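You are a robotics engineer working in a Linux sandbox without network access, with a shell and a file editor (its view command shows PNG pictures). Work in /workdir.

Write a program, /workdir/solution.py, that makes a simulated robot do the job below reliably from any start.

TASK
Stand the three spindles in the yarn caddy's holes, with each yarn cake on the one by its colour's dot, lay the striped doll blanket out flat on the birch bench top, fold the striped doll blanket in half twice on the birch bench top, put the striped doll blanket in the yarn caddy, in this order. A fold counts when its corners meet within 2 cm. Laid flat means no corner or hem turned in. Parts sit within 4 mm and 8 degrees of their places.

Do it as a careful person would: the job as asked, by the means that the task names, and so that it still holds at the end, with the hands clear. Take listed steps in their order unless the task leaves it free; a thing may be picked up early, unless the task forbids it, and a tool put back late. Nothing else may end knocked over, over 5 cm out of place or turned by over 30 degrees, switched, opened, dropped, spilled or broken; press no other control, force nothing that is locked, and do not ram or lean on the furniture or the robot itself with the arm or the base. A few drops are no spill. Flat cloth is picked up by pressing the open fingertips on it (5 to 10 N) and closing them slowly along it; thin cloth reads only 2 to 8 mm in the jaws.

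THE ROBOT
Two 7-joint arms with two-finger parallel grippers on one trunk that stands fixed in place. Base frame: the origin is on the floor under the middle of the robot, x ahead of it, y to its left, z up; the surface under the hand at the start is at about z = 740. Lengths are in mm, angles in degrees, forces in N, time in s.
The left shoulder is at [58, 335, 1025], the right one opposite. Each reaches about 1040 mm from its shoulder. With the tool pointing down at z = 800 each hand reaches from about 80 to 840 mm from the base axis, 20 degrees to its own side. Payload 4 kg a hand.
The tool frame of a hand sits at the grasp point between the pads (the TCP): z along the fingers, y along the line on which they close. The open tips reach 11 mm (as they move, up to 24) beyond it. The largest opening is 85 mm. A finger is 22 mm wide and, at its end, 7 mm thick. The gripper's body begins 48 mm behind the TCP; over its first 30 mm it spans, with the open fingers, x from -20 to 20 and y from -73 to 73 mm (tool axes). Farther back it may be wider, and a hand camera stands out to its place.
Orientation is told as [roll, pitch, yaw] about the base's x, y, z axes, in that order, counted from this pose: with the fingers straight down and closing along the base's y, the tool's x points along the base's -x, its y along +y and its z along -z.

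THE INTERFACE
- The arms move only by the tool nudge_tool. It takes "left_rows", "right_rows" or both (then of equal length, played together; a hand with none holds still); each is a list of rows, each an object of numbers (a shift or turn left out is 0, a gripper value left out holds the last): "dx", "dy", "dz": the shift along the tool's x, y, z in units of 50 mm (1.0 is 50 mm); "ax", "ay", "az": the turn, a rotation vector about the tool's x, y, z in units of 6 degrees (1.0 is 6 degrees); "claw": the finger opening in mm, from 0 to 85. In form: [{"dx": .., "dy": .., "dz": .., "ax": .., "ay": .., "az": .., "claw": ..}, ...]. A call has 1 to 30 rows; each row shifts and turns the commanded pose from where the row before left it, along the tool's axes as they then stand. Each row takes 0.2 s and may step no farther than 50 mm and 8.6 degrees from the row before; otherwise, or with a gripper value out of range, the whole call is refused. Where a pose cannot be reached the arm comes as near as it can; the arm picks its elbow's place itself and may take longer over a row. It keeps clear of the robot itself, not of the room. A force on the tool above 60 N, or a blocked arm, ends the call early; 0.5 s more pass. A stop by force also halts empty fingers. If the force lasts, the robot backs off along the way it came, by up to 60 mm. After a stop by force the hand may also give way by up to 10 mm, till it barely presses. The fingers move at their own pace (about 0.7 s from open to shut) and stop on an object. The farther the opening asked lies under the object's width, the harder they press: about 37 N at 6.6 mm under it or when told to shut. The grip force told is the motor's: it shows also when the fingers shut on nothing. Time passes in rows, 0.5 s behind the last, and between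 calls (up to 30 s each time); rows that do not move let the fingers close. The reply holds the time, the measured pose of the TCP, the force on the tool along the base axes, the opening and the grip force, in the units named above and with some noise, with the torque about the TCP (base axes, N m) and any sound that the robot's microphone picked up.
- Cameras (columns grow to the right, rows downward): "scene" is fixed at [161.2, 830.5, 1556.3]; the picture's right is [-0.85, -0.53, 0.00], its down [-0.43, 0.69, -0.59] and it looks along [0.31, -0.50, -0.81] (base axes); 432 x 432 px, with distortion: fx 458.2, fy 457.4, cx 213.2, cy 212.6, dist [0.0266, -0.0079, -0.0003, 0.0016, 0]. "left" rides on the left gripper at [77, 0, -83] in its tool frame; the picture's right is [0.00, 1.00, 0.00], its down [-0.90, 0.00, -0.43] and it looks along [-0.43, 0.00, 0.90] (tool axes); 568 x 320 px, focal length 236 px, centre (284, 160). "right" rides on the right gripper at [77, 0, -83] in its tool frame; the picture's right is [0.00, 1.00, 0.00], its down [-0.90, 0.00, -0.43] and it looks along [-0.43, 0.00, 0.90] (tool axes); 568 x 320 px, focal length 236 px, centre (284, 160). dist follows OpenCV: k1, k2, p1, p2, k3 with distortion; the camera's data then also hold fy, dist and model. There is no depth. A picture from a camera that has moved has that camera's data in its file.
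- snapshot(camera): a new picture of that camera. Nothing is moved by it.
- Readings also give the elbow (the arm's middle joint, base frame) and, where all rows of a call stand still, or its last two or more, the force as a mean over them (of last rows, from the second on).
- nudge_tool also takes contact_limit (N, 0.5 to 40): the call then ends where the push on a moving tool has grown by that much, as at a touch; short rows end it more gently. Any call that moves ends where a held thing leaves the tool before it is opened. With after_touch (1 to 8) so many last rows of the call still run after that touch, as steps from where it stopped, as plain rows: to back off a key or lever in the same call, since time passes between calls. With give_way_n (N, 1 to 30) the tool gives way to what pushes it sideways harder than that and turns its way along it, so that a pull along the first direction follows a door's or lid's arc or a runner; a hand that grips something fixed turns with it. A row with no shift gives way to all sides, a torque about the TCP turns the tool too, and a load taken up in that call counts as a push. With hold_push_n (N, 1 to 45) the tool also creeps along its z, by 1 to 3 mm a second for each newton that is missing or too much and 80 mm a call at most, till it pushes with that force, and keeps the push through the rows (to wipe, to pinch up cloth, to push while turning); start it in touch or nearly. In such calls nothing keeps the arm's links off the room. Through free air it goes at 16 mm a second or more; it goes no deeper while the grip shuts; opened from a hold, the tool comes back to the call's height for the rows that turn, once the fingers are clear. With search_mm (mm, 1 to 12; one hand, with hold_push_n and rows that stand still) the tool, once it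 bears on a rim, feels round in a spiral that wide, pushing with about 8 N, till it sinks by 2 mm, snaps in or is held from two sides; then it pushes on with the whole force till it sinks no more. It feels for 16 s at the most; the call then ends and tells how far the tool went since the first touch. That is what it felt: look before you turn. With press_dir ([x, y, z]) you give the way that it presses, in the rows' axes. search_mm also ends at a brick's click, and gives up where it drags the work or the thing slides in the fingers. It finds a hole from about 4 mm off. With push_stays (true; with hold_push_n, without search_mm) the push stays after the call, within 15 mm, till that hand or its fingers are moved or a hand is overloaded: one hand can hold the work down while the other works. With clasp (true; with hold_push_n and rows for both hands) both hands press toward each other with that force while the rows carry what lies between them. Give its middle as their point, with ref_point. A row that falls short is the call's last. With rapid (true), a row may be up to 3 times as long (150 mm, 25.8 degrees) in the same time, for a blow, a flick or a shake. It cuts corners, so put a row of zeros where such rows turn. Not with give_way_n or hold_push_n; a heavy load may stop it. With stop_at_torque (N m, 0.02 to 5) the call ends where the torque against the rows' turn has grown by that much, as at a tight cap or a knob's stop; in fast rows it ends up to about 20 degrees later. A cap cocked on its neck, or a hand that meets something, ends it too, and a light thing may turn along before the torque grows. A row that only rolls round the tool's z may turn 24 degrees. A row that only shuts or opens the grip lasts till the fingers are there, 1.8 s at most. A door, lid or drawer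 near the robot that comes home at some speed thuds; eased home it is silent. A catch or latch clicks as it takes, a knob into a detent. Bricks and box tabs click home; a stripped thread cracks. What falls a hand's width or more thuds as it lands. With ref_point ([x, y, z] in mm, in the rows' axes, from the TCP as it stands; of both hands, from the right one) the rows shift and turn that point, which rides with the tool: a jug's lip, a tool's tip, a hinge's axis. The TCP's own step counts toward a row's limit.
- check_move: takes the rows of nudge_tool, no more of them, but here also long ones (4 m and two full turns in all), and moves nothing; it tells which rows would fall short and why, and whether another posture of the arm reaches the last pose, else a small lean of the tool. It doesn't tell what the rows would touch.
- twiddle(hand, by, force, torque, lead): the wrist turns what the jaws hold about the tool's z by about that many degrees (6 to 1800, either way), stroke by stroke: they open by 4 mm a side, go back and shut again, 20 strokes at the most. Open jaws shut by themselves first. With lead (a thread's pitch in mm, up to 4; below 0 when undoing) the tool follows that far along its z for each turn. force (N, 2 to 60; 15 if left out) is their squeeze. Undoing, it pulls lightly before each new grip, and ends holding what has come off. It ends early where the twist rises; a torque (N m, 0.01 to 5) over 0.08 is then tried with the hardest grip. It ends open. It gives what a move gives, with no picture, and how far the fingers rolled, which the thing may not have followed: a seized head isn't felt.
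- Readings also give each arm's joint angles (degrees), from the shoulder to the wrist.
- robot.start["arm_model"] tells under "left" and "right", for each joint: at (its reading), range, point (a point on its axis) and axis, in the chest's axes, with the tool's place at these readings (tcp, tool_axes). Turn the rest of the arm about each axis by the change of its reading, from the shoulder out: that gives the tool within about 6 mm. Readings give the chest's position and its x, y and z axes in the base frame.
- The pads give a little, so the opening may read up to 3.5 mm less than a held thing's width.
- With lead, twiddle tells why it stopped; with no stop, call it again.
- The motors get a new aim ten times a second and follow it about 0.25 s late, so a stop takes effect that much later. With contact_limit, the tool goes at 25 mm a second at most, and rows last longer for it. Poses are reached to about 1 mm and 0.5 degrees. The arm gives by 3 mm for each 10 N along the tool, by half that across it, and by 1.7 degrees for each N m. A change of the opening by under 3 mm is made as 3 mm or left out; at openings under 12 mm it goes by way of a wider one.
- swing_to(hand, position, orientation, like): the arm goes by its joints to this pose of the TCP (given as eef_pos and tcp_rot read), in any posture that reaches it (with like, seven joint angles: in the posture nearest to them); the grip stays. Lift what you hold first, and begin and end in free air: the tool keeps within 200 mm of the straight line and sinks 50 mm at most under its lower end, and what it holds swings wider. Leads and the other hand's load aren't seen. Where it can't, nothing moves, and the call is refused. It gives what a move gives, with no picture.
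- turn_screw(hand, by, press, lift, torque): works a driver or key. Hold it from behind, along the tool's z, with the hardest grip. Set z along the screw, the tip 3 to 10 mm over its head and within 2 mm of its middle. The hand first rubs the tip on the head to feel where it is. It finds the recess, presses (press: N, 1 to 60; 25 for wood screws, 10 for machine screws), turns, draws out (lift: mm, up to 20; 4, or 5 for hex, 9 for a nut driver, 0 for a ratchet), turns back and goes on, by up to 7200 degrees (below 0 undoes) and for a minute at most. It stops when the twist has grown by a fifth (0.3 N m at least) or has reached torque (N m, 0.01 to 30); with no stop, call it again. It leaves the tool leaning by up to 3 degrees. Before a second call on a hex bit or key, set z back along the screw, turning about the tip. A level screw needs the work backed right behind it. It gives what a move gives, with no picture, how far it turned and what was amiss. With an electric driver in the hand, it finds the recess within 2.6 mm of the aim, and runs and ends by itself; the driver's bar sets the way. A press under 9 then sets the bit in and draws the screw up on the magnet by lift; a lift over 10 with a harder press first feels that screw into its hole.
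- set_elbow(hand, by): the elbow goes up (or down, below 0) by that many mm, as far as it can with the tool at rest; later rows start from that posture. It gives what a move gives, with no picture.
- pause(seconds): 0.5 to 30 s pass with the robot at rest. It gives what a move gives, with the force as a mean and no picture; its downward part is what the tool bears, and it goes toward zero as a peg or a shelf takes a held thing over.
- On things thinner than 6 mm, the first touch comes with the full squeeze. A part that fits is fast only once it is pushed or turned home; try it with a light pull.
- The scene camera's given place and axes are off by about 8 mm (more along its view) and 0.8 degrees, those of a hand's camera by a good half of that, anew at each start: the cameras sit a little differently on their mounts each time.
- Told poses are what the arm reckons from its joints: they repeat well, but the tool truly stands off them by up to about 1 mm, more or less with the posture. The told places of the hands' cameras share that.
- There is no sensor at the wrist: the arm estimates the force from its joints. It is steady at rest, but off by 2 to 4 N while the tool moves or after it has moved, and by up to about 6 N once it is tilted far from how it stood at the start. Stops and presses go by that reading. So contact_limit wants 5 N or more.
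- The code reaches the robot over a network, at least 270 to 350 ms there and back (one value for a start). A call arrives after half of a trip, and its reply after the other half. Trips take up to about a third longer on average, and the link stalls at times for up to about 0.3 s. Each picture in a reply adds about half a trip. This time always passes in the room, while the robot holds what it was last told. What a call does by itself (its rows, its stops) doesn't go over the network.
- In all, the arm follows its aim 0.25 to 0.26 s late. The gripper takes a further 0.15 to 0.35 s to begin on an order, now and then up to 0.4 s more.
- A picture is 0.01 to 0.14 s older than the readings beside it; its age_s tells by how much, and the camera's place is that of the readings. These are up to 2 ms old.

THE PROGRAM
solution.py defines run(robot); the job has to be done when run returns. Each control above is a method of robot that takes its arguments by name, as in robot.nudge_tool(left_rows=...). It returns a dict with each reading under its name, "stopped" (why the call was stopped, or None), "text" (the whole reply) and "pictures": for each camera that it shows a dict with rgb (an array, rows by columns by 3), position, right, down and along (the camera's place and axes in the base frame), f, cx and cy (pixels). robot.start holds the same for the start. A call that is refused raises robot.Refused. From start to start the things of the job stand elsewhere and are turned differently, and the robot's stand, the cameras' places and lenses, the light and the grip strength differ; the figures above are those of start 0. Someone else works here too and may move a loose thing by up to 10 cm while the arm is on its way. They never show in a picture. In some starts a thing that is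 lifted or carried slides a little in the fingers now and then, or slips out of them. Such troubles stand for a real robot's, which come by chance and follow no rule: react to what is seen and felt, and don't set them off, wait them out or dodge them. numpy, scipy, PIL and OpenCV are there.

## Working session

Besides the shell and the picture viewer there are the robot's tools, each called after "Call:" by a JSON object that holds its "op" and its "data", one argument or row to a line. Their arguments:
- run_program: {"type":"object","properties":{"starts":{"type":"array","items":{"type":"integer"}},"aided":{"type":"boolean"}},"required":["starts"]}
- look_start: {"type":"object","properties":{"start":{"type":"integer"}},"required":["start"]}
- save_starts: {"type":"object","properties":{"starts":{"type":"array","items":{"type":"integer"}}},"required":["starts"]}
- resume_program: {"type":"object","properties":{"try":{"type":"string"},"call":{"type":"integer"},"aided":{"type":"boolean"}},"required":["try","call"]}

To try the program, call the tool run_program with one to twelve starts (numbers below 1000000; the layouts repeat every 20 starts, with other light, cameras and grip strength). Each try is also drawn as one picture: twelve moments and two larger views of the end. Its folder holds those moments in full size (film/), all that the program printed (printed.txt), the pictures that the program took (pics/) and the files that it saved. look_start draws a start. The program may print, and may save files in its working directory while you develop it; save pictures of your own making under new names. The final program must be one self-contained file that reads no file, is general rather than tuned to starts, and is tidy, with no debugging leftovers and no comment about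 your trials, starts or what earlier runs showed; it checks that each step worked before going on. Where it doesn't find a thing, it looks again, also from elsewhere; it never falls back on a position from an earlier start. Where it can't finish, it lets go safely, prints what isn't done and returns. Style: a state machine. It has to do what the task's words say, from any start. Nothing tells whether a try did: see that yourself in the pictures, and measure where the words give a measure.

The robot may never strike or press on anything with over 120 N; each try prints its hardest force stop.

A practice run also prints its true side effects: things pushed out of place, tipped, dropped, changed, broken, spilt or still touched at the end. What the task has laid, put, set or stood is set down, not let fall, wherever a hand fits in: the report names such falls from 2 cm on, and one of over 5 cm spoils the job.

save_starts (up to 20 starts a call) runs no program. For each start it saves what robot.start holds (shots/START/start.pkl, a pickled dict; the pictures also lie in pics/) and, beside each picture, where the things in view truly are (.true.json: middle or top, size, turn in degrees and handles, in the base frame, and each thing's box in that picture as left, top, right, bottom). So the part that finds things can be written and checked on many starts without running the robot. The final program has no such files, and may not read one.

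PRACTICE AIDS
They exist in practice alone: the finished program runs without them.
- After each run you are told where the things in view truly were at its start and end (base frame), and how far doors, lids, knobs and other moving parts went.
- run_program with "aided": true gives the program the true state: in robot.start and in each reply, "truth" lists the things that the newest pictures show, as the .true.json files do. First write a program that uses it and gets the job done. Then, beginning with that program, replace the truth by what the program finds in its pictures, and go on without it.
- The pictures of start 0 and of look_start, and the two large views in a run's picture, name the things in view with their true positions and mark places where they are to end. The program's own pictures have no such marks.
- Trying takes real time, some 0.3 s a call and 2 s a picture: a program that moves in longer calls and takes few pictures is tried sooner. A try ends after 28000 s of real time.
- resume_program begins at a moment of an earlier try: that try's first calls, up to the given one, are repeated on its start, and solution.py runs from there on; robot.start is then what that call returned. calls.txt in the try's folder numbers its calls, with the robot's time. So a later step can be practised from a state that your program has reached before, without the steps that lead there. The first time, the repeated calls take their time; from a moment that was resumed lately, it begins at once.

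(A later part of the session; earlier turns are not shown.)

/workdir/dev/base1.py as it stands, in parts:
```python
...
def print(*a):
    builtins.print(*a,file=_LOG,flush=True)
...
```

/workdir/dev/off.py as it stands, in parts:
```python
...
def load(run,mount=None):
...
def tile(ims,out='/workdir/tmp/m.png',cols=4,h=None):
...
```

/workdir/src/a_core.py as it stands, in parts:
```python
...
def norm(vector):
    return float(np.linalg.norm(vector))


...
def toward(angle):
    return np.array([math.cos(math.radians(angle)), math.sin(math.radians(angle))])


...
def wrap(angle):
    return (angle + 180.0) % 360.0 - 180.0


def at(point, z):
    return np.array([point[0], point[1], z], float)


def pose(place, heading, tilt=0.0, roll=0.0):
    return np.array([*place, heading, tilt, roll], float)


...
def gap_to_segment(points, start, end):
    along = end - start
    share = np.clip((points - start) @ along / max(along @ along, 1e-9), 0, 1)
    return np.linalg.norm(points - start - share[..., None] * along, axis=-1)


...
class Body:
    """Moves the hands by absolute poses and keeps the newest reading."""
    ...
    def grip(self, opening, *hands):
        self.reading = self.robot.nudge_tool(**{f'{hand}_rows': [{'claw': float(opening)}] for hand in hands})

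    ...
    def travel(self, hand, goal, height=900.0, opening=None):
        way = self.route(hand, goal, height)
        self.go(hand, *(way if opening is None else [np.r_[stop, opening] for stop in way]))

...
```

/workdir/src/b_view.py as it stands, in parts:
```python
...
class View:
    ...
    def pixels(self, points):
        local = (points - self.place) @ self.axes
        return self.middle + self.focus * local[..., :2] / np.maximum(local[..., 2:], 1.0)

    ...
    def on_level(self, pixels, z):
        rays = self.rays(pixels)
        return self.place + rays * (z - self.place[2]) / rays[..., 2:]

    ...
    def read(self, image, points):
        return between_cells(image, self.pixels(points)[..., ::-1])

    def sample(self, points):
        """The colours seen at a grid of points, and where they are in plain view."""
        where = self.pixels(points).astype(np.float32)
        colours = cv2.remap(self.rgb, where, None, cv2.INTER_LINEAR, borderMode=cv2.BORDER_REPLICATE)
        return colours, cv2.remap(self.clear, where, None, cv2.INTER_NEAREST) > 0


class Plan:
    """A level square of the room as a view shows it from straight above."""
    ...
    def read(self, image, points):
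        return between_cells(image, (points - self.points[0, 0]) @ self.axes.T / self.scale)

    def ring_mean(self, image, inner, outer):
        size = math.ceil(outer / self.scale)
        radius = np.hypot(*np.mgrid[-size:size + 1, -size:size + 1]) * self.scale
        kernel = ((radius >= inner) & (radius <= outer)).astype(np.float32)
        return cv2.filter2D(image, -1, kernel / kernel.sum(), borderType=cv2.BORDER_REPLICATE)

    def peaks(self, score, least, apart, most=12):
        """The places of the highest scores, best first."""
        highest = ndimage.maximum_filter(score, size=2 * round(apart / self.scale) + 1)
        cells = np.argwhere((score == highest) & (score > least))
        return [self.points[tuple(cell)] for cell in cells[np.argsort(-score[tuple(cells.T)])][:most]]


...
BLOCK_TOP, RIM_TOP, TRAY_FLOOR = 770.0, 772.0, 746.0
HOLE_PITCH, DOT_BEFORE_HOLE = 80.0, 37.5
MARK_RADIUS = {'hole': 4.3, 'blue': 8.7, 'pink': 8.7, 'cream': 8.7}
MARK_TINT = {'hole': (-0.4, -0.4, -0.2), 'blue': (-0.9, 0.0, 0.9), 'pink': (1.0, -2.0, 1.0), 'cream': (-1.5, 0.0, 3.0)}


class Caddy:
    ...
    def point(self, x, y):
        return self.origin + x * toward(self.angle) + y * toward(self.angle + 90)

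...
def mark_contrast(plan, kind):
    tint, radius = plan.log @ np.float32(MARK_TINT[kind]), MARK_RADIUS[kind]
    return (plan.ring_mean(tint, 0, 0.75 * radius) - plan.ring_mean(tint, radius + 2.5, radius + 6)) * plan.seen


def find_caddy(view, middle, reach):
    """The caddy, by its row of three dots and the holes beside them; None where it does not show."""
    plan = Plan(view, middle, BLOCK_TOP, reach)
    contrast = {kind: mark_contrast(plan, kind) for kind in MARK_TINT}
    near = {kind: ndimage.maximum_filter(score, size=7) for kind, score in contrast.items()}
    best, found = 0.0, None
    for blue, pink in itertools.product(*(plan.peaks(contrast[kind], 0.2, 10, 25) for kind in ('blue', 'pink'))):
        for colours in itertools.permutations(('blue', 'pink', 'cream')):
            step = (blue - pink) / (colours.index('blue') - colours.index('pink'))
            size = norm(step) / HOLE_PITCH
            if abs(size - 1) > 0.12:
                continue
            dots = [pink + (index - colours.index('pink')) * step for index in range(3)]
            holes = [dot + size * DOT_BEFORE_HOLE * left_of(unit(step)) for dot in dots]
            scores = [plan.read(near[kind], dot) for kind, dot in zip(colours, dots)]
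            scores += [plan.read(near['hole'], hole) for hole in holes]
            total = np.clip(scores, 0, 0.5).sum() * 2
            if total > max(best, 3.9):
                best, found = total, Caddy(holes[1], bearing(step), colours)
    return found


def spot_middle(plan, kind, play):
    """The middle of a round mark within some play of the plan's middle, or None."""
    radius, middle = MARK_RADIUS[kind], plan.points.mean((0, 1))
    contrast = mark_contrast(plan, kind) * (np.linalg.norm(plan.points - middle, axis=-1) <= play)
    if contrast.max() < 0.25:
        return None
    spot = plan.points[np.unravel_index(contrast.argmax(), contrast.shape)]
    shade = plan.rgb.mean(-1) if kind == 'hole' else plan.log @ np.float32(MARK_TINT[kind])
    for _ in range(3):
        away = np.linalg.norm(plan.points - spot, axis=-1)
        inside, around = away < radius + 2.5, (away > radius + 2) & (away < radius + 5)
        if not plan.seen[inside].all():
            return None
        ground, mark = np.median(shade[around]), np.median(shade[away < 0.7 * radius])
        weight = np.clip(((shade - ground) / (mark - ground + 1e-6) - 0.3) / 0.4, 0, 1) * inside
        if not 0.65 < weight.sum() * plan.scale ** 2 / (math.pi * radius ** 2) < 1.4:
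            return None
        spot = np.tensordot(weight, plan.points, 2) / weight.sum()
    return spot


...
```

View /workdir/tmp/m.png

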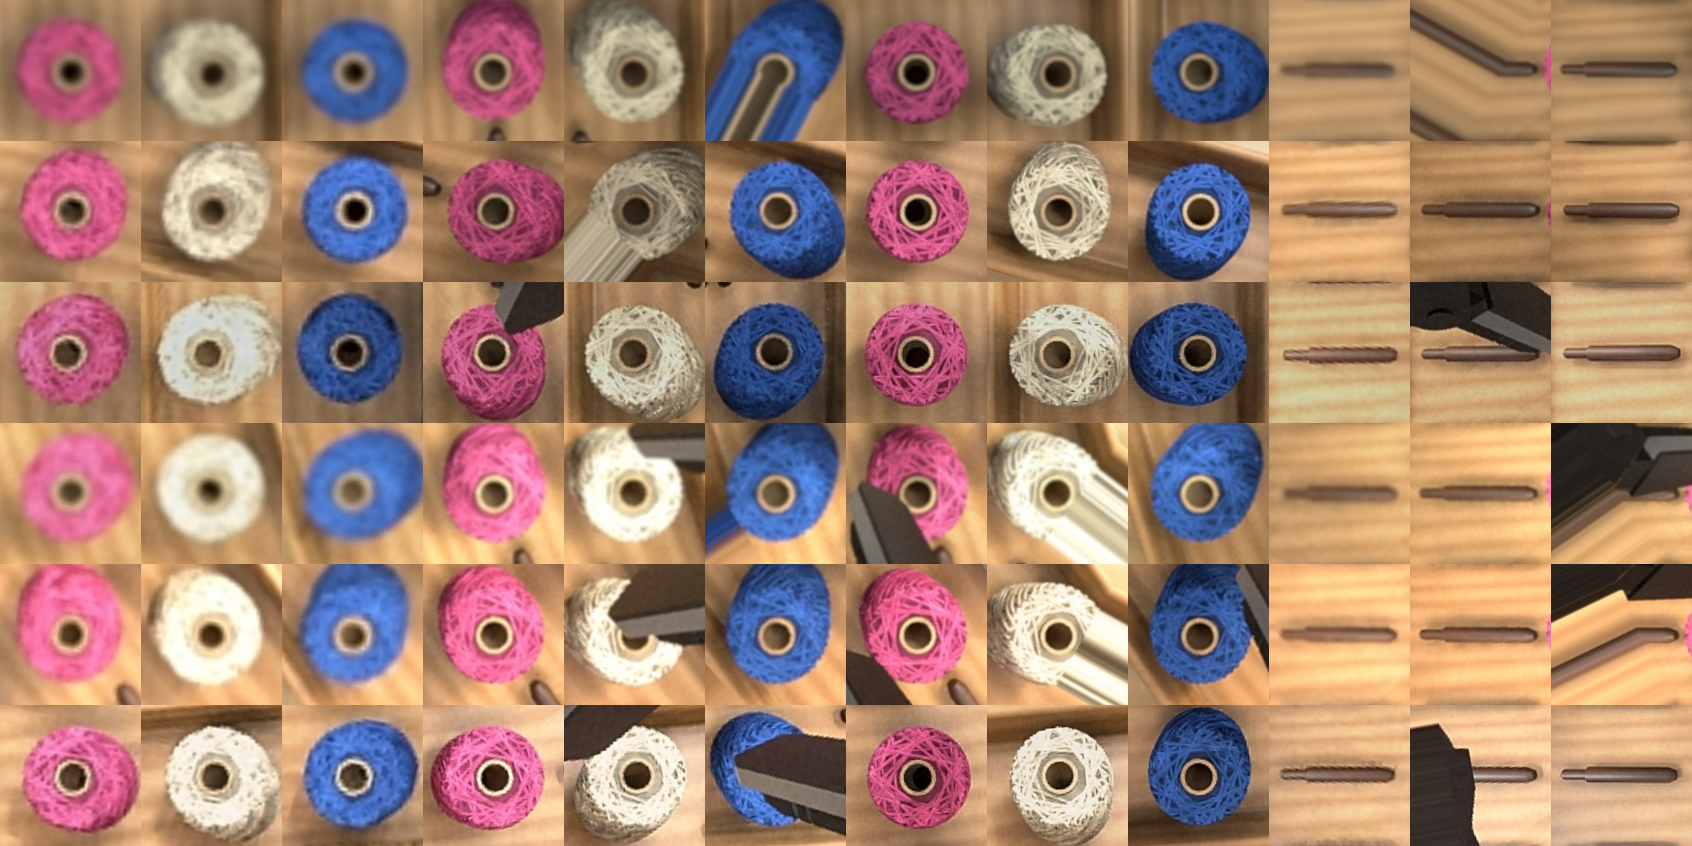

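```bash
cd /workdir; python3 - <<'E'
s=open('src/b_view.py').read()
s=s.replace('''MARK_RADIUS = {'hole': 4.3, 'blue': 8.7, 'pink': 8.7, 'cream': 8.7}
MARK_TINT = {'hole': (-0.4, -0.4, -0.2), 'blue': (-0.9, 0.0, 0.9), 'pink': (1.0, -2.0, 1.0), 'cream': (-1.5, 0.0, 3.0)}
''','''COLOURS = ('blue', 'pink', 'cream')
# Round marks: their radius, and the mix of log red, green and blue in which they stand out from their ground.
SPOTS = {'hole': (4.3, (-0.4, -0.4, -0.2)),
         'blue': (8.7, (-0.9, 0.0, 0.9)), 'pink': (8.7, (1.0, -2.0, 1.0)), 'cream': (8.7, (-1.5, 0.0, 3.0)),
         'blue core': (9.0, (1.0, 0.0, -1.0)), 'pink core': (9.0, (-0.5, 1.5, -1.0)),
         'cream core': (6.8, (-0.3, -0.4, -0.3))}
''')
s=s.replace('''    tint, radius = plan.log @ np.float32(MARK_TINT[kind]), MARK_RADIUS[kind]
''','''    radius, tint = SPOTS[kind][0], plan.log @ np.float32(SPOTS[kind][1])
''')
s=s.replace("for kind in MARK_TINT}","for kind in ('hole', *COLOURS)}").replace("itertools.permutations(('blue', 'pink', 'cream'))","itertools.permutations(COLOURS)")
s=s.replace("radius, middle = MARK_RADIUS[kind], plan","radius, middle = SPOTS[kind][0], plan")
s=s.replace("plan.rgb.mean(-1) if kind == 'hole' else plan.log @ np.float32(MARK_TINT[kind])","plan.rgb.mean(-1) if kind in ('hole', 'cream core') else plan.log @ np.float32(SPOTS[kind][1])")
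open('src/b_view.py','w').write(s)
E
cat > src/c_parts.py <<'E'
# ---------------------------------------------------------------- spindles and cakes in pictures

SPINDLE_LENGTH, SPINDLE_RADIUS, TENON_LENGTH, TENON_RADIUS = 85.0, 5.5, 18.0, 4.0
SPINDLE_TINT = np.float32([0, -3, 2])
CAKE_RADIUS, CAKE_HEIGHT = 27.0, 40.0


def dark_band(profile, scale, widths, play):
    """The dark band near a profile's middle that has the sharpest two edges: its offset, width and weaker edge."""
    places = (np.arange(len(profile)) - (len(profile) - 1) / 2) * scale
    offset, width = np.meshgrid(np.arange(-play, play + 0.05, 0.1), widths)
    rises = [np.interp(offset + side * (width / 2 + 1.2), places, profile)
             - np.interp(offset + side * (width / 2 - 1.2), places, profile) for side in (1, -1)]
    best = np.unravel_index((rises[0] + rises[1]).argmax(), offset.shape)
    return offset[best], width[best], min(rises[0][best], rises[1][best])


def fit_spindle(view, middle, angle):
    """Refine a lying spindle: its middle and the bearing of its tenon, or None where it is none."""
    stations = np.array([-30, -15, 0, 15, 30])
    for play in (5, 2, 1.5):
        plan = Plan(view, middle, middle[2], 64, 0.5, angle)
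        along, across = np.moveaxis((plan.points - middle[:2]) @ plan.axes.T, -1, 0)
        light = np.sqrt(plan.rgb[..., 1] / np.median(plan.rgb[..., 1][(abs(across) < 14) & (abs(along) < 40)]))
        offsets, widths, edges = np.array([dark_band(light[abs(along[:, 0] - station) < 5].mean(0), 0.5,
                                                     np.arange(6, 13.5, 0.25), play) for station in stations]).T
        slide, _, end_edge = dark_band(light[:, abs(across[0]) < 2.5].mean(1), 0.5, [SPINDLE_LENGTH], 3 * play)
        slope, offset = np.polyfit(stations, offsets, 1)
        middle, angle = middle + at([slide, offset] @ plan.axes, 0), angle + math.degrees(slope)
    body, beside = (abs(along) < 38) & (abs(across) < 3), (abs(along) < 38) & (abs(abs(across) - 10) < 2)
    red, green, blue = np.median(plan.log[body], 0) - np.median(plan.log[beside], 0)
    log('   spindle?', middle, round(angle, 1), widths, np.round(edges, 2).tolist(), round(end_edge, 2), np.round([red, green, blue], 2).tolist())  #DBG
    if not (plan.seen[body].all() and min(end_edge, edges.min()) > 0.04 and abs(widths[1:4].mean() - 11) < 1.3
            and abs(widths[0] - widths[4]) > 1.2 and green < -0.25 and blue > green and abs(red - green) < 0.3):
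        return None
    return middle, angle + (180 if widths[0] < widths[4] else 0)


def lying_spindles(view, middle, reach, floor_at):
    """Spindles that lie around a point: middle and bearing of the tenon.  floor_at tells the height under a point."""
    level, hits = TRAY_FLOOR + SPINDLE_RADIUS, []
    for angle in range(0, 180, 10):
        plan = Plan(view, middle, level, reach, 1.5, angle)
        tint = cv2.blur(plan.log @ SPINDLE_TINT, (3, 15))
        ridge = (tint - np.maximum(np.roll(tint, 7, 1), np.roll(tint, -7, 1))) * plan.seen
        stretch = np.minimum(ridge, np.minimum(np.roll(ridge, 16, 0), np.roll(ridge, -16, 0)))
        beyond = np.maximum(np.maximum(np.roll(ridge, 38, 0), np.roll(ridge, -38, 0)), 0)
        score = cv2.blur(stretch - 0.5 * beyond, (1, 9))
        hits += [(float(plan.read(score, place)), place, angle) for place in plan.peaks(score, 0.2, 9, 5)]
    found, tried = [], []
    for _, place, angle in sorted(hits, key=lambda hit: -hit[0]):
        if len(tried) < 10 and all(gap_to_segment(place, *ends) > 7 for ends in tried):
            tried.append((place - 40 * toward(angle), place + 40 * toward(angle)))
            fit = fit_spindle(view, view.on_level(view.pixels(at(place, level)), floor_at(place) + SPINDLE_RADIUS), angle)
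            if fit and all(norm(fit[0] - other) > 8 for other, _ in found):
                found.append(fit)
    return found


def yarn_mask(view, colours, kind):
    """Where colours, given as logs, are those of one yarn."""
    red, green, blue = np.moveaxis(colours, -1, 0)
    if kind == 'blue':
        return blue - red > 0.3
    if kind == 'pink':
        return (red - green > 0.25) & (blue > green + 0.03)
    wood = np.percentile((view.log[..., 0] - view.log[..., 2])[view.clear > 0], 65)
    return (red - blue < wood - 0.13) & (abs(red - green) < 0.25) & (blue - red < 0.15)


def cake_core(view, colour, top, play):
    """The middle of an upright cake's top, looked for near a place; None where it is not there."""
    plan = Plan(view, top, top[2], play + 22, 0.5)
    spot = spot_middle(plan, f'{colour} core', play)
    if spot is None:
        return None
    ring = (abs(np.linalg.norm(plan.points - spot, axis=-1) - 16) < 4) & plan.seen
    share = yarn_mask(view, plan.log[ring], colour).mean()
    log('   cake?', colour, spot, round(share, 2))  #DBG
    return at(spot, top[2]) if share > 0.7 else None


def upright_cake(view, colour, middle, reach, floor_at):
    """The middle of the top of a cake that stands around a point, or None."""
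    level = TRAY_FLOOR + CAKE_HEIGHT
    plan = Plan(view, middle, level, reach)
    yarn = plan.ring_mean(yarn_mask(view, plan.log, colour).astype(np.float32), 12, 20)
    for place in plan.peaks(mark_contrast(plan, f'{colour} core') * (yarn > 0.6), 0.25, 12, 4):
        top = cake_core(view, colour, view.on_level(view.pixels(at(place, level)), floor_at(place) + CAKE_HEIGHT), 3)
        if top is not None:
            return top
    return None


E
cat > tmp/t6.py <<'E'
exec(open('dev/off.py').read())
M=pickle.load(open('tmp/mounts.pkl','rb')); ims=[]
Q=[]
def log(*a): Q.append(a)
for run in sorted(M):
    V=load(run,{'left':M[run],'right':np.zeros(6)})
    tr=[t for t in V[0].truth if t['name']=='yarn caddy' and 'centre' in t][0]
    SP=[t for t in V[0].truth if 'spindle' in t['name']]; CK=[t for t in V[0].truth if 'cake' in t['name']]
    print(run)
    for v in V[:-2]:
        if v not in (V[0],V[2],V[4],*V[6:]): continue
        t=time.time(); Q.clear()
        s=lying_spindles(v,tr['centre'],230,lambda p:746); c={k:upright_cake(v,k,tr['centre'],230,lambda p:746) for k in COLOURS}
        def e(p,L): return min((p[:2]-l['centre'][:2] for l in L),key=norm)
        print('  z%.0f'%v.place[2],*['%s%.1f'%(e(p,SP),wrap(a-tr['yaw']+90)) for p,a in s],'|',*['%s%s'%(k[0],e(p,CK)) for k,p in c.items() if p is not None],[round(float(q[-1]),1) for q in Q if 'cake' in q[0]])
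        for q in Q:
            if 'spindle' in q[0] and norm(e(q[1],SP))<5 and not any(norm(q[1]-p)<1 for p,a in s): print('      missed',*q[3:])
E
python3 tmp/t6.py | sed 's/  */ /g'
```

```text
runs/019_start0
 z1185 [1.1 0. ]-0.6 [ 1.8 -0.1]-0.2 [0.8 0. ]-0.4 | b[1. 0.6] p[1.1 0.4] c[1.9 0.8] [1.0, 1.0, 1.0]
 z1001 | b[ 0.8 -0.2] p[ 0.8 -0.4] c[ 1.7 -0.2] [1.0, 1.0, 1.0]
 missed [11.5 11.5 11.5 11.5 8.8] [0.21, 0.22, 0.23, 0.23, 0.18] 0.01 [-0.46000000834465027, -0.46000000834465027, -0.3100000023841858]
 missed [12.2 12.5 12.2 12. 9. ] [0.16, 0.17, 0.17, 0.2, 0.16] 0.03 [-0.36000001430511475, -0.3700000047683716, -0.27000001072883606]
 z1001 | p[ 0.8 -0.4] c[ 1.7 -0.2] [1.0, 1.0]
 missed [11.8 12.2 11.8 13.2 6. ] [0.18, 0.19, 0.21, 0.1, 0.03] -0.01 [-0.33000001311302185, -0.3199999928474426, -0.1899999976158142]
 z934 [ 2.2 -1.4]-177.2 | [0.6]
 missed [12.5 12.5 12.5 12.5 8.5] [0.19, 0.18, 0.18, 0.19, 0.18] 0.15 [-0.2199999988079071, -0.17000000178813934, 0.029999999329447746]
 missed [12.2 12.5 12.5 12.2 8.2] [0.24, 0.23, 0.21, 0.19, 0.17] 0.18 [-0.3499999940395355, -0.3100000023841858, -0.12999999523162842]
 z1051 [1.7 0. ]-0.6 [ 1.6 -0.3]-0.4 | b[1. 0.6] p[1. 0.3] c[1.9 0.3] [1.0, 1.0, 1.0]
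 missed [12.5 12.5 12.5 12.5 8.2] [0.12, 0.13, 0.14, 0.16, 0.14] 0.14 [-0.3799999952316284, -0.38999998569488525, -0.27000001072883606]
 z948 [ 1.7 -0.6]-0.4 | b[0.9 0.4] p[0.9 0. ] c[1.9 0.1] [1.0, 1.0, 1.0]
 missed [12.5 12.5 12.5 12.5 9. ] [0.17, 0.18, 0.21, 0.25, 0.2] 0.09 [-0.36000001430511475, -0.3799999952316284, -0.30000001192092896]
 missed [12.5 12.5 12.2 12. 8.5] [0.18, 0.22, 0.26, 0.27, 0.19] 0.04 [-0.30000001192092896, -0.27000001072883606, -0.09000000357627869]
runs/019_start14
 z1194 [-1. 0.9]-0.3 | b[-0.4 1.1] p[-0.6 0.8] c[-0.3 0.8] [1.0, 1.0, 1.0]
 missed [ 8. 12. 12.5 12.5 12. ] [0.16, 0.18, 0.23, 0.23, 0.23] 0.09 [-0.27000001072883606, -0.27000001072883606, -0.09000000357627869]
 missed [ 9.8 12.5 12.5 12.5 13. ] [0.14, 0.21, 0.22, 0.2, 0.18] 0.15 [-0.3499999940395355, -0.3499999940395355, -0.20000000298023224]
 z1010 | p[-0.2 1. ] c[-0.1 0.7] [1.0, 1.0]
 z1009 | b[-0.2 1.5] p[-0.1 1.2] c[0. 0.9] [1.0, 1.0, 1.0]
 missed [ 8.8 11.5 11.5 11.8 12. ] [0.2, 0.26, 0.25, 0.3, 0.3] -0.02 [-0.4300000071525574, -0.41999998688697815, -0.23000000417232513]
 missed [ 9. 11.5 11.8 11.8 12. ] [0.15, 0.23, 0.25, 0.25, 0.25] -0.02 [-0.30000001192092896, -0.3199999928474426, -0.17000000178813934]
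 missed [10. 12.8 12.5 12.5 12.5] [0.14, 0.21, 0.23, 0.25, 0.3] 0.0 [-0.2800000011920929, -0.30000001192092896, -0.15000000596046448]
 z941 [-0.4 1. ]-0.3 | []
 missed [ 9.8 12.5 12.5 12.8 13. ] [0.15, 0.21, 0.26, 0.25, 0.27] 0.19 [-0.5199999809265137, -0.550000011920929, -0.4399999976158142]
 missed [ 9. 13.2 13. 13. 12.5] [0.23, 0.25, 0.27, 0.29, 0.34] 0.06 [-0.23000000417232513, -0.20000000298023224, -0.029999999329447746]
 z1058 [-0.8 0.9]0.0 [-0.2 1.5]177.4 | b[0. 1.4] p[0.1 1.3] c[0.2 1.1] [1.0, 1.0, 1.0]
 missed [ 8.8 12. 12.5 12.5 12.2] [0.19, 0.23, 0.25, 0.25, 0.28] 0.2 [-0.27000001072883606, -0.2800000011920929, -0.14000000059604645]
 z955 | b[0.4 1.1] p[0.2 1. ] c[-0.1 1.2] [1.0, 1.0, 1.0]
 missed [ 8.5 11.8 11.8 12. 12. ] [0.23, 0.29, 0.32, 0.32, 0.3] 0.01 [-0.5299999713897705, -0.5199999809265137, -0.3199999928474426]
 missed [ 8.5 8.5 10.5 6. 13. ] [0.26, 0.25, 0.17, 0.2, 0.24] 0.16 [-0.8999999761581421, -0.9599999785423279, -0.9800000190734863]
 missed [ 9. 13.2 13. 12.8 12.8] [0.21, 0.22, 0.25, 0.24, 0.29] 0.01 [-0.23999999463558197, -0.27000001072883606, -0.11999999731779099]
runs/019_start18
 z1206 [ 0.7 -2.1]0.2 [ 0.7 -1.9]0.5 | b[ 0.1 -1.4] p[ 0.3 -1.2] c[ 0.9 -1.7] [1.0, 1.0, 1.0]
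 missed [ 8.8 12.5 12.5 12.5 12.2] [0.22, 0.26, 0.27, 0.27, 0.32] 0.13 [-0.25, -0.36000001430511475, -0.27000001072883606]
 z1021 | b[-0. -0.4] p[ 0.3 -0.4] c[-173.8 -18.1] [1.0, 1.0, 0.6, 0.7, 0.8]
 missed [ 9.2 12.2 12.2 12.5 12.2] [0.14, 0.31, 0.28, 0.31, 0.33] -0.03 [-0.4699999988079071, -0.4699999988079071, -0.3100000023841858]
 missed [ 6. 12.8 12.8 12.8 12.5] [0.2, 0.29, 0.3, 0.32, 0.32] 0.12 [-0.5, -0.5600000023841858, -0.44999998807907104]
 missed [ 9.2 12.5 12.5 12.5 12.5] [0.2, 0.33, 0.32, 0.27, 0.29] -0.01 [-0.2800000011920929, -0.3499999940395355, -0.20999999344348907]
 z1021 | b[-0.2 -0.6] c[ 0.7 -0.5] [1.0, 1.0]
 missed [ 9.5 12.5 12.5 12.5 12.5] [0.2, 0.3, 0.32, 0.31, 0.31] -0.02 [-0.2800000011920929, -0.25999999046325684, -0.09000000357627869]
 z936 | [0.6]
 missed [ 6. 12.8 13. 13. 13.2] [0.24, 0.31, 0.31, 0.29, 0.25] 0.23 [-0.47999998927116394, -0.5199999809265137, -0.4300000071525574]
 missed [ 8.8 12.2 13. 13. 12.8] [0.23, 0.33, 0.37, 0.32, 0.31] 0.03 [-0.46000000834465027, -0.4399999976158142, -0.25]
 missed [ 9.5 13.2 13.2 13.2 13.2] [0.24, 0.29, 0.32, 0.32, 0.3] -0.01 [-0.27000001072883606, -0.2800000011920929, -0.11999999731779099]
 z1071 [0.7 0.4]0.2 | b[0.2 0.4] p[0.5 0.5] c[0.9 0.7] [1.0, 1.0, 1.0]
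 missed [ 8.2 12. 12.5 12.5 12.5] [0.27, 0.31, 0.34, 0.37, 0.39] 0.11 [-0.4300000071525574, -0.4399999976158142, -0.25]
 missed [ 9. 12.2 13.2 12.2 12. ] [0.24, 0.3, 0.34, 0.31, 0.3] 0.03 [-0.27000001072883606, -0.3499999940395355, -0.23000000417232513]
 z967 | b[ 0.5 -0.3] p[ 0.8 -0.3] c[ 1.2 -0. ] [1.0, 1.0, 1.0]
 missed [ 8.8 13. 12.8 12.5 12.8] [0.17, 0.32, 0.31, 0.32, 0.29] -0.02 [-0.30000001192092896, -0.33000001311302185, -0.25]
 missed [ 8.5 12.2 12.2 12. 12. ] [0.25, 0.34, 0.31, 0.3, 0.35] -0.0 [-0.4399999976158142, -0.4099999964237213, -0.2199999988079071]
 missed [ 9.2 13. 13. 13.2 13. ] [0.27, 0.29, 0.33, 0.34, 0.33] -0.0 [-0.25999999046325684, -0.28999999165534973, -0.14000000059604645]
runs/019_start3
 z1192 [-1. 0.2]-0.9 [-1.4 0. ]-0.3 [-1.2 0.2]-0.2 | b[-1.1 0.5] p[-0.6 0.2] c[-1.3 -0.5] [1.0, 1.0, 1.0]
 z1007 | b[0. 0.1] p[0.6 0.1] c[ 0.1 -0.5] [1.0, 1.0, 1.0]
 missed [11.5 11.5 11.5 11.5 8.5] [0.22, 0.22, 0.23, 0.26, 0.2] 0.03 [-0.49000000953674316, -0.5099999904632568, -0.36000001430511475]
 missed [12.5 12.5 12.2 12. 6. ] [0.14, 0.17, 0.2, 0.21, 0.05] 0.12 [-0.33000001311302185, -0.38999998569488525, -0.27000001072883606]
 missed [11.8 11.5 11.5 11.5 8.5] [0.21, 0.22, 0.23, 0.22, 0.17] 0.0 [-0.3100000023841858, -0.3499999940395355, -0.2199999988079071]
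 z1007 | b[0.1 0.3] p[0.3 0.4] [1.0, 1.0, 0.6]
 missed [11.5 11.5 11.5 11.2 8.5] [0.19, 0.17, 0.2, 0.22, 0.19] 0.01 [-0.46000000834465027, -0.47999998927116394, -0.3100000023841858]
 missed [12.5 12.2 12.2 12. 9.2] [0.19, 0.2, 0.21, 0.22, 0.15] 0.0 [-0.3199999928474426, -0.3400000035762787, -0.1899999976158142]
 missed [12. 11.8 11.5 11.5 8.8] [0.14, 0.16, 0.17, 0.21, 0.19] 0.02 [-0.36000001430511475, -0.4000000059604645, -0.3100000023841858]
runs/019_start4
 z1190 [-0.4 0.1]-0.6 [-0.2 -0.4]-0.5 | b[0.5 0.3] p[-0.1 0.1] c[ 0.5 -0. ] [1.0, 1.0, 1.0]
 missed [12. 12.5 12. 11.2 8.5] [0.13, 0.12, 0.14, 0.18, 0.17] 0.08 [-0.30000001192092896, -0.33000001311302185, -0.25]
 z1006 | b[0.8 0.8] p[0.3 0.4] [1.0, 1.0, 0.5]
 missed [11.8 12. 11.5 11.8 9. ] [0.27, 0.24, 0.25, 0.27, 0.19] -0.02 [-0.4000000059604645, -0.4000000059604645, -0.23999999463558197]
 missed [12.2 12.2 12. 12. 9.5] [0.26, 0.25, 0.27, 0.27, 0.18] 0.0 [-0.23999999463558197, -0.27000001072883606, -0.14000000059604645]
 z1006 | b[0.7 0.7] p[0.4 0.4] c[-230.8 -169.5] [1.0, 1.0, 0.6, 1.0]
 missed [12. 12. 11.8 11.5 8.5] [0.25, 0.23, 0.19, 0.23, 0.21] -0.01 [-0.3799999952316284, -0.3799999952316284, -0.20000000298023224]
 missed [12.2 12.5 12.5 12. 8.5] [0.19, 0.18, 0.2, 0.2, 0.17] -0.01 [-0.28999999165534973, -0.33000001311302185, -0.20999999344348907]
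 missed [12.5 12.5 12.5 12. 9.2] [0.23, 0.22, 0.21, 0.27, 0.18] -0.02 [-0.20999999344348907, -0.23000000417232513, -0.07000000029802322]
runs/019_start9
 z1205 [0.5 1.2]-0.4 [0.9 1.4]-0.3 [0.3 1.2]-0.0 | b[0.9 0.9] p[1.3 1.3] c[0.7 2. ] [1.0, 1.0, 1.0]
 z1021 | p[0.9 0.3] c[0.5 0.6] [1.0, 1.0]
 missed [12.2 12.2 12.2 12.2 13.2] [0.39, 0.38, 0.39, 0.35, 0.05] 0.06 [-0.3100000023841858, -0.30000001192092896, -0.20000000298023224]
 z1022 | p[1.2 0.8] c[0.2 1.2] [1.0, 1.0]
 z953 [0.4 0.9]-0.1 | [0.6, 0.6]
 missed [13. 13.2 13.2 13. 9. ] [0.34, 0.35, 0.28, 0.29, 0.35] 0.2 [-0.30000001192092896, -0.3100000023841858, -0.17000000178813934]
 missed [12.8 13. 13.2 13.2 9.5] [0.38, 0.34, 0.37, 0.37, 0.34] 0.24 [-0.3499999940395355, -0.4099999964237213, -0.3499999940395355]
 z1071 [0.4 1.4]0.1 [0.1 1. ]-0.6 | b[0.7 0.3] p[1.1 0.7] c[0.4 1.3] [1.0, 1.0, 1.0]
 missed [12.5 12. 13. 13. 8. ] [0.39, 0.36, 0.37, 0.41, 0.28] 0.22 [-0.36000001430511475, -0.4000000059604645, -0.3499999940395355]
 z967 | b[0.7 0.2] p[1.2 0.6] c[0.2 1.1] [1.0, 1.0, 1.0]
 missed [12.2 12.2 12.2 12. 8.5] [0.39, 0.4, 0.41, 0.37, 0.36] -0.01 [-0.5, -0.49000000953674316, -0.38999998569488525]
 missed [13.2 13. 13. 13. 9.5] [0.45, 0.41, 0.38, 0.4, 0.42] 0.0 [-0.3700000047683716, -0.41999998688697815, -0.3799999952316284]
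```

```bash
cd /workdir; python3 - <<'E'
s=open('src/c_parts.py').read()
s=s.replace("np.arange(6, 13.5, 0.25)","np.arange(7, 14.5, 0.25)")
s=s.replace('''0.5, [SPINDLE_LENGTH], 3 * play)''','''0.5,
                                       SPINDLE_LENGTH + np.arange(-1, 10, 0.5), 3 * play)''')
s=s.replace("np.median(plan.log[beside], 0)","np.percentile(plan.log[beside], 70, axis=0)").replace("abs(abs(across) - 10) < 2","abs(abs(across) - 12) < 3")
s=s.replace("abs(widths[1:4].mean() - 11) < 1.3","abs(widths[1:4] - 12).max() < 1.9").replace("min(end_edge, edges.min()) > 0.04","min(end_edge, edges.min()) > 0.06").replace("green < -0.25","green < -0.2").replace("> 1.2 and green","> 1.5 and green")
s=s.replace("np.round(edges, 2).tolist(), round(end_edge, 2), np.round([red, green, blue], 2).tolist())","(edges * 100).astype(int), round(end_edge, 2), (np.array([red, green, blue]) * 100).astype(int))")
s=s.replace("share > 0.7","share > 0.85")
open('src/c_parts.py','w').write(s)
E
python3 tmp/t6.py | sed 's/  */ /g; s/|.*c\[-[0-9][0-9].*/ FALSECREAM/; s/|.*//'
```

```text
runs/019_start0
 z1185 [1.1 0. ]-0.6 [ 1.8 -0.1]-0.2 [1. 0.]-0.4 
 z1001 [ 2.2 -0.9]-0.3 [ 2.5 -0.8]-0.3 
 z1001 
 z934 [ 1. -0.2]-0.3 [ 1.2 -0.1]-0.3 
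 missed [ 7. 7. 13. 13. 9.] [15 13 13 16 14] 0.18 [-47 -51 -41]
 z1051 [1.8 0. ]-0.6 [ 2.2 -0.5]-0.3 [ 1.5 -0.3]-0.4 
 z948 [ 1.8 -0.6]-0.4 [ 2.2 -0.6]-0.2 [ 1.5 -0.8]-0.3 
runs/019_start14
 z1194 [-1. 1.3]-0.3 [-1.2 0.3]-0.3 [-1.5 0.4]-0.6 
 z1010 
 z1009 [-1. 0.4]-0.3 [-1.2 1.2]-0.1 
 missed [ 9.5 12.8 12.5 12.5 12.5] [11 21 22 25 31] 0.17 [-37 -40 -27]
 z941 [-0.4 1.1]-0.2 [-0.5 0.6]-0.5 
 missed [14.2 12.5 12.5 12.8 13. ] [22 22 25 24 26] 0.21 [-56 -61 -52]
 z1058 [-0.8 0.5]-0.1 [-0.7 1.8]-0.4 [-1. 0.9]-0.6 
 z955 [-0.5 0.3]-0.5 
 missed [ 8.5 9. 12.2 12.8 13. ] [25 25 11 17 24] 0.17 [ -93 -101 -104]
 missed [ 9. 13. 13. 12.8 12.8] [21 22 24 24 28] 0.26 [-33 -37 -24]
runs/019_start18
 z1206 [ 0.6 -2.1]0.2 [ 0.7 -1.9]0.5 [ 1.1 -2.1]0.0 
 z1021 [-0.6 -0.9]0.1 [-0.6 -0.5]0.1 
 missed [ 8.8 12.2 12.5 12.5 12.5] [24 31 32 27 27] 0.16 [-29 -43 -32]
 z1021 [ 0.2 -1.1]0.3 
 z936 [0.2 0.2]0.0 [ 0.6 -0.1]0.0 [ 0.8 -0.2]0.2 
 z1071 [0.5 0.1]-0.1 [-0.2 0.4]0.2 [0.7 0.1]0.5 
 z967 [ 0.1 -0.5]0.1 
 missed [ 8.5 13. 12.8 12.5 12.5] [19 31 31 31 28] 0.29 [-41 -46 -36]
 missed [ 9.2 13.2 13. 13.2 13. ] [28 30 33 33 33] 0.17 [-28 -39 -26]
runs/019_start3
 z1192 [-0.9 0.3]-0.9 [-1.7 -0. ]-0.3 [-1.4 0.1]-0.3 
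 z1007 [1.3 0.5]-0.1 [0.8 0.2]-0.2 
 missed [12.5 12.5 12.2 12. 7. ] [14 16 20 21 1] 0.26 [-43 -47 -35]
 z1007 [1.3 0.4]-0.5 [1. 0.1]-0.1 [0.7 0.5]-0.3 
runs/019_start4
 z1190 [0.2 0.6]-0.3 [ 0.3 -0.1]-0.4 
 missed [12. 12.5 12. 11.2 8.5] [12 11 14 17 17] 0.12 [-35 -38 -28]
 z1006 [1. 0.8]-0.2 
 z1006 [0.9 1.2]-0.4 [0.8 0.6]-0.4 [1. 0.5]-0.5  FALSECREAM
runs/019_start9
 z1205 [0.5 1.3]-0.3 [0.8 1.6]-0.3 [0.3 1. ]-0.1 
 z1021 
 missed [12. 12.2 12. 12.2 14.2] [39 38 38 35 11] 0.07 [-39 -43 -36]
 z1022 
 z953 [0.4 0.9]-0.3 [0.1 1. ]-0.1 [0.5 1. ]0.0 
 z1071 [0.5 1.1]0.1 [0.1 1.2]-0.6 [0.5 1.1]-0.5 
 z967 
 missed [12.2 12.2 12.2 12. 8.5] [39 40 40 37 38] 0.24 [-58 -57 -45]
 missed [13.2 13. 13.2 13. 9.2] [45 41 39 39 40] 0.23 [-44 -49 -45]
```

```bash
cd /workdir; python3 - <<'E'
s=open('src/c_parts.py').read()
a=s.index('def dark_band'); b=s.index('def lying_spindles')
s=s[:a]+'''def dark_band(profile, widths, play):
    """The dark band near the middle of a profile (0.5 mm a sample) with the sharpest edges: offset and weaker edge."""
    places = (np.arange(len(profile)) - (len(profile) - 1) / 2) * 0.5
    profile = ndimage.grey_opening(profile, 13)
    offset, width = np.meshgrid(np.arange(-play, play + 0.05, 0.1), widths)
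    rises = [np.interp(offset + side * (width / 2 + 1.2), places, profile)
             - np.interp(offset + side * (width / 2 - 1.2), places, profile) for side in (1, -1)]
    best = np.unravel_index((rises[0] + rises[1]).argmax(), offset.shape)
    return offset[best], min(rises[0][best], rises[1][best])


def fit_spindle(view, middle, angle):
    """Refine a lying spindle: its middle and the bearing of its tenon, or None where it is none."""
    shaft, tenon = 2 * SPINDLE_RADIUS + np.arange(0.25, 2.3, 0.25), 2 * TENON_RADIUS + np.arange(0, 1.3, 0.25)
    stations = np.array([-18, -6, 6, 18])
    for play in (5, 2, 1):
        plan = Plan(view, middle, middle[2], 64, 0.5, angle)
        along, across = np.moveaxis((plan.points - middle[:2]) @ plan.axes.T, -1, 0)
        light = np.sqrt(plan.rgb[..., 1] / np.median(plan.rgb[..., 1][(abs(across) < 14) & (abs(along) < 40)]))

        def section(station):
            return light[abs(along[:, 0] - station) < 5].mean(0)

        offsets, edges = np.array([dark_band(section(station), shaft, play) for station in stations]).T
        slide, end_edge = dark_band(light[:, abs(across[0]) < 2.5].mean(1), SPINDLE_LENGTH + np.arange(-1, 10, 0.5),
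                                    3 * play)
        slope, offset = np.polyfit(stations, offsets, 1)
        middle, angle = middle + at([slide, offset] @ plan.axes, 0), angle + math.degrees(slope)
    ahead, behind = (dark_band(section(end), tenon, 0.8)[1] - dark_band(section(end), shaft, 0.8)[1] for end in (32, -32))
    body, beside = (abs(along) < 38) & (abs(across) < 3), (abs(along) < 38) & (abs(abs(across) - 12) < 3)
    red, green, blue = np.median(plan.log[body], 0) - np.percentile(plan.log[beside], 70, axis=0)
    log('   spindle?', middle, round(angle, 1), round(plan.seen[body].mean(), 2), (np.r_[edges, end_edge, ahead, behind, red, green, blue] * 100).astype(int))  #DBG
    if (plan.seen[body].all() and min(end_edge, edges.min()) > 0.06 and abs(ahead - behind) > 0.04
            and green < -0.2 and blue > green and abs(red - green) < 0.3):
        return middle, angle + (180 if behind > ahead else 0)
    return None


'''+s[b:]
open('src/c_parts.py','w').write(s)
E
python3 tmp/t6.py | sed 's/  */ /g; s/|.*c\[-[0-9][0-9].*/ FALSECREAM/; s/|.*//' | tr '\n' ';' | sed 's/runs/\nruns/g'
```

```text
runs/019_start0; z1185 [1.1 0.1]-0.2 [ 1.8 -0.2]-0.6 [1. 0.1]-0.2 ; z1001 [ 2.2 -0.9]-0.4 [ 2.5 -1. ]-0.2 ; z1001 ; z934 [ 1. -0.3]-0.1 [ 1.4 -0.3]-0.8 [ 1.2 -0.2]-0.4 ; z1051 [1.8 0. ]-0.9 [ 2.2 -0.5]0.0 [ 1.3 -0.5]-0.6 ; z948 [ 1.8 -0.6]-0.6 [ 2.2 -0.7]-0.2 [ 1.5 -0.7]-0.7 ;
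runs/019_start14; z1194 [-0.8 1.2]-0.4 [-1. 0.2]-0.5 [-1.6 0.4]-0.8 ; z1010 ; z1009 [-1. 0.3]-0.4 [-1. 1.1]-0.1 ; missed 1.0 [ 22 22 24 25 16 -42 4 -37 -41 -28]; z941 [-0.6 0.7]-0.7 [-0.5 1.5]-0.5 [-0.6 0.6]-0.6 ; z1058 [-0.7 0.8]-0.0 [-0.7 1.6]-0.4 [-0.9 0.8]-0.6 ; z955 [-0.4 0.5]-0.9 ; missed 0.97 [ 21 22 23 23 35 -24 17 -51 -56 -46]; missed 0.92 [ 22 23 8 0 21 -39 18 -33 -37 -25];
runs/019_start18; z1206 [ 0.8 -2.2]0.3 [ 0.7 -2.1]0.0 [ 1. -2.1]0.2 ; z1021 [-0.1 -1.2]0.1 [-0.7 -0.9]-0.2 ; missed 0.81 [ 32 30 31 26 10 -35 26 -29 -43 -32]; z1021 [ 0.6 -1.1]-0.1 ; z936 [ 0.4 -0.2]-0.7 [ 0.6 -0.2]0.1 [ 0.8 -0.3]0.3 ; z1071 [ 0.5 -0.1]-0.4 [-0.1 0.4]0.2 [0.9 0.2]0.0 ; z967 [ 0.4 -0.5]0.2 ; missed 0.86 [ 27 29 3 1 27 -30 20 -47 -52 -43]; missed 0.92 [ 31 25 28 34 10 -39 27 -28 -39 -26];
runs/019_start3; z1192 [-1.1 0.1]-1.2 [-1.7 0. ]-0.5 [-1.4 0.2]0.4 ; z1007 [1.4 0.4]-0.3 [0.8 0.1]-0.2 ; missed 0.98 [ 15 15 19 21 25 0 -13 -43 -47 -35]; z1007 [1.3 0.4]-0.5 [1. 0.2]-0.3 [0.8 0.3]-0.2 ;
runs/019_start4; z1190 [0.1 0.5]-0.7 [ 0.2 -0.1]-1.1 ; missed 0.84 [ 11 10 14 17 12 10 -10 -35 -38 -30]; z1006 [0.9 1.4]-1.1 [1. 0.9]-0.8 ; z1006 [0.8 1.2]-0.6 [1.1 0.6]-0.8 [1. 0.6]-0.5  FALSECREAM;
runs/019_start9; z1205 [0.5 1.3]-0.2 [1. 1.5]0.3 [0.2 1.2]-0.1 ; z1021 ; missed 0.84 [ 35 31 33 35 1 1 -35 -31 -31 -22]; z1022 ; z953 [0.4 0.9]-0.3 [0.2 0.7]-0.1 [0.5 0.9]-0.1 ; z1071 [0.5 1.1]-0.8 [0.1 1.2]-0.3 [0.5 1.3]-0.8 ; z967 ; missed 0.97 [ 38 39 39 38 22 37 -39 -57 -57 -45]; missed 0.64 [ -1 36 36 40 23 36 -24 -47 -53 -50];
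```

```bash
cd /workdir; cat > dev/g2.py <<'E'
def run(robot):
    b = Body(robot)
    b.travel('right', pose([560, -150, 1000], 90, 75), 1000)
    b.travel('left', pose([560, 240, 830], 0), 1000, 12)
    robot.snapshot(camera='right')
    b.travel('left', pose([560, 240, 830], 90), 830, 12)
    robot.snapshot(camera='right')
    b.grip(66, 'left')
    robot.snapshot(camera='right')
    for i in range(3):
        robot.pause(seconds=0.5)
        r = robot.snapshot(camera='left'); log(r['pictures']['left']['position'])
    r = robot.set_elbow(hand='left', by=300); log(r['text'])
E
cat src/a_core.py dev/g2.py src/z_dev.py > solution.py
```

```text
(no output)
```

Call:
{"op": "run_program", "data": {
  "starts": [17]
}}

```text
start 17: the program ran to its end; ended at 27 s after 15 calls; force stops 0; side effects: none; picture: runs/020_start17/film.png
truly, at the start (base frame, mm): caddy spindle middle [385.0, 475.0, 752.0], turned -21.0 degrees; yarn cake middle [474.0, 542.0, 766.0], turned 159.0 degrees; caddy spindle middle [441.0, 454.0, 752.0], turned -21.0 degrees; yarn cake middle [548.0, 514.0, 766.0], turned 159.0 degrees; caddy spindle middle [497.0, 433.0, 752.0], turned -21.0 degrees; yarn cake middle [399.0, 570.0, 766.0], turned 159.0 degrees; striped doll blanket middle [397.0, 171.0, 765.0], its own corners [[412.0, 152.0, 743.0], [412.0, 260.0, 743.0], [352.0, 236.0, 758.0], [327.0, 44.0, 743.0]], 26% lying open; birch bench top top [585.0, 455.0, 740.0], turned -90.0 degrees; yarn caddy top [456.0, 496.0, 746.0], turned -21.0 degrees; yarn caddy middle [472.0, 537.0, 756.0], turned -21.0 degrees; orange jumper middle [613.0, -137.0, 769.0], its own corners (two of the hem, then the upper outer ends) [[719.0, -144.0, 744.0], [515.0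, -207.0, 743.0], [559.0, -148.0, 743.0], [610.0, -86.0, 743.0]], the middle of its top edge [644.0, -191.0, 741.0], 17% lying open
truly, at the end (base frame, mm): caddy spindle middle [385.0, 475.0, 752.0], turned -21.0 degrees; yarn cake middle [474.0, 542.0, 766.0], turned 159.0 degrees; caddy spindle middle [441.0, 454.0, 752.0], turned -21.0 degrees; yarn cake middle [548.0, 514.0, 766.0], turned 159.0 degrees; yarn cake middle [399.0, 570.0, 766.0], turned 159.0 degrees; striped doll blanket middle [397.0, 171.0, 765.0], its own corners [[412.0, 152.0, 743.0], [412.0, 260.0, 743.0], [352.0, 236.0, 758.0], [327.0, 44.0, 743.0]], 26% lying open; birch bench top top [585.0, 455.0, 740.0], turned -90.0 degrees; orange jumper middle [613.0, -137.0, 769.0], its own corners (two of the hem, then the upper outer ends) [[719.0, -144.0, 744.0], [515.0, -207.0, 743.0], [559.0, -148.0, 743.0], [610.0, -86.0, 743.0]], the middle of its top edge [644.0, -191.0, 741.0], 17% lying open; yarn caddy middle [472.0, 537.0, 756.0], turned -21.0 degrees
```

```bash
cd /workdir; cat runs/020*/log.txt | cut -c1-170; cat > tmp/t8.py <<'E'
exec(open('dev/off.py').read())
V=load('runs/020_start17'); ims=[]
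for v in V[:3]:
    X,Z=np.meshgrid(np.arange(-130,130,0.5),np.arange(300,-40,-0.5))
    im,_=v.sample(np.stack([560+X,240+0*X,830+Z],-1)); im=np.ascontiguousarray(255*(im/255)**0.6)
    for x in range(-120,130,20): cv2.line(im,((x+130)*2,0),((x+130)*2,680),(255,0,0) if x==0 else (0,200,200),1)
    for z in range(-40,300,20): cv2.line(im,(0,(300-z)*2),(520,(300-z)*2),(255,0,0) if z%100==0 else (0,200,200),1)
    ims.append(im); print(v.place)
tile(ims,cols=3)
E
python3 tmp/t8.py
```

```text
   #1 nudge r [ 560.1 -150.7  999.3   89.9   75.1   -0.1] F [-1.   0.6 -1.7] o 85.3 0 q [-12  46   3  92 -72  89 140] t5/9  
   #2 nudge l [559.5 239.9 999.7  -0.1  -0.    0. ] F [ 0.1 -0.4 -1.1] o 11.7 0 q [ -2  31 -20  76  10  75 -18] t12/20  
   #3 nudge l [560.4 240.2 829.8  -0.1  -0.1   0. ] F [-0.1  0.  -0.4] o 11.7 0 q [ -1  42 -18  90  15  50 -22] t14/23  
   #4 snap right
   #5 nudge l [560.  240.2 830.2  90.   -0.2  -0.2] F [-0.4  0.2 -0.2] o 11.7 0 q [ 14  40   6  91  -6  49 -95] t18/29  
   #6 snap right
   #7 nudge l [559.9 240.2 829.9  89.9  -0.1  -0.1] F [-0.3  0.3 -0.2] o 65.5 0 q [ 14  40   6  91  -6  49 -95] t20/32  
   #8 snap right
   #9 pause l [559.9 240.2 829.9  89.9  -0.1  -0.1] F [-0.4  0.3 -0.2] o 65.5 0 q [ 14  40   6  91  -6  49 -95] t22/34  
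   #10 snap left
[559.7 318.1 912.8]
   #11 pause l [559.9 240.2 829.9  89.9  -0.1  -0.1] F [-0.3  0.3 -0.2] o 65.5 0 q [ 14  40   6  91  -6  49 -95] t24/37  
   #12 snap left
[559.7 318.  912.8]
   #13 pause l [559.9 240.2 829.9  89.9  -0.1  -0.1] F [-0.3  0.4 -0.2] o 65.5 0 q [ 14  40   6  91  -6  49 -95] t26/39  
   #14 snap left
[559.7 318.1 912.8]
   #15 set_e l [559.9 240.2 829.9  89.9  -0.1  -0.1] F [-0.3  0.3 -0.2] o 65.5 0 q [ 14  40   6  91  -6  49 -95] t27/42  SHORT
t: 27.1
left_eef_pos: [559.9, 240.2, 829.9]
left_tcp_rot: [0.1, -0.1, -90.1]
left_force: [-0.3, 0.3, -0.2]
left_ft_torque: [-0.15, 0.06, 0.0]
left_opening: 65.5
left_finger_force: 0.1
left_joint angles: [13.9, 40.0, 6.3, 91.4, -5.6, 48.8, -95.2]
left_elbow: [324.0, 269.9, 1347.0]
left hand out of reach, approached as far as the arm can: row 1
right_eef_pos: [559.8, -150.4, 999.6]
right_tcp_rot: [0.4, 75.1, -89.6]
right_force: [0.0, -0.2, -1.0]
right_ft_torque: [0.03, 0.23, 0.1]
right_opening: 85.3
right_finger_force: 0.2
right_joint angles: [-11.6, 46.4, 3.2, 92.1, -71.5, 89.3, 140.5]
right_elbow: [357.9, -397.1, 1315.2]
chest position: [0.1, -0.0, 1024.7]
chest axes: [[1.0, 0.0, 0.0], [0.0, 1.0, 0.0], [0.0, 0.0, 1.0]]
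[ 559.7 -209.7 1095.7]
[ 559.7 -209.8 1095.6]
[ 559.7 -209.8 1095.6]
```

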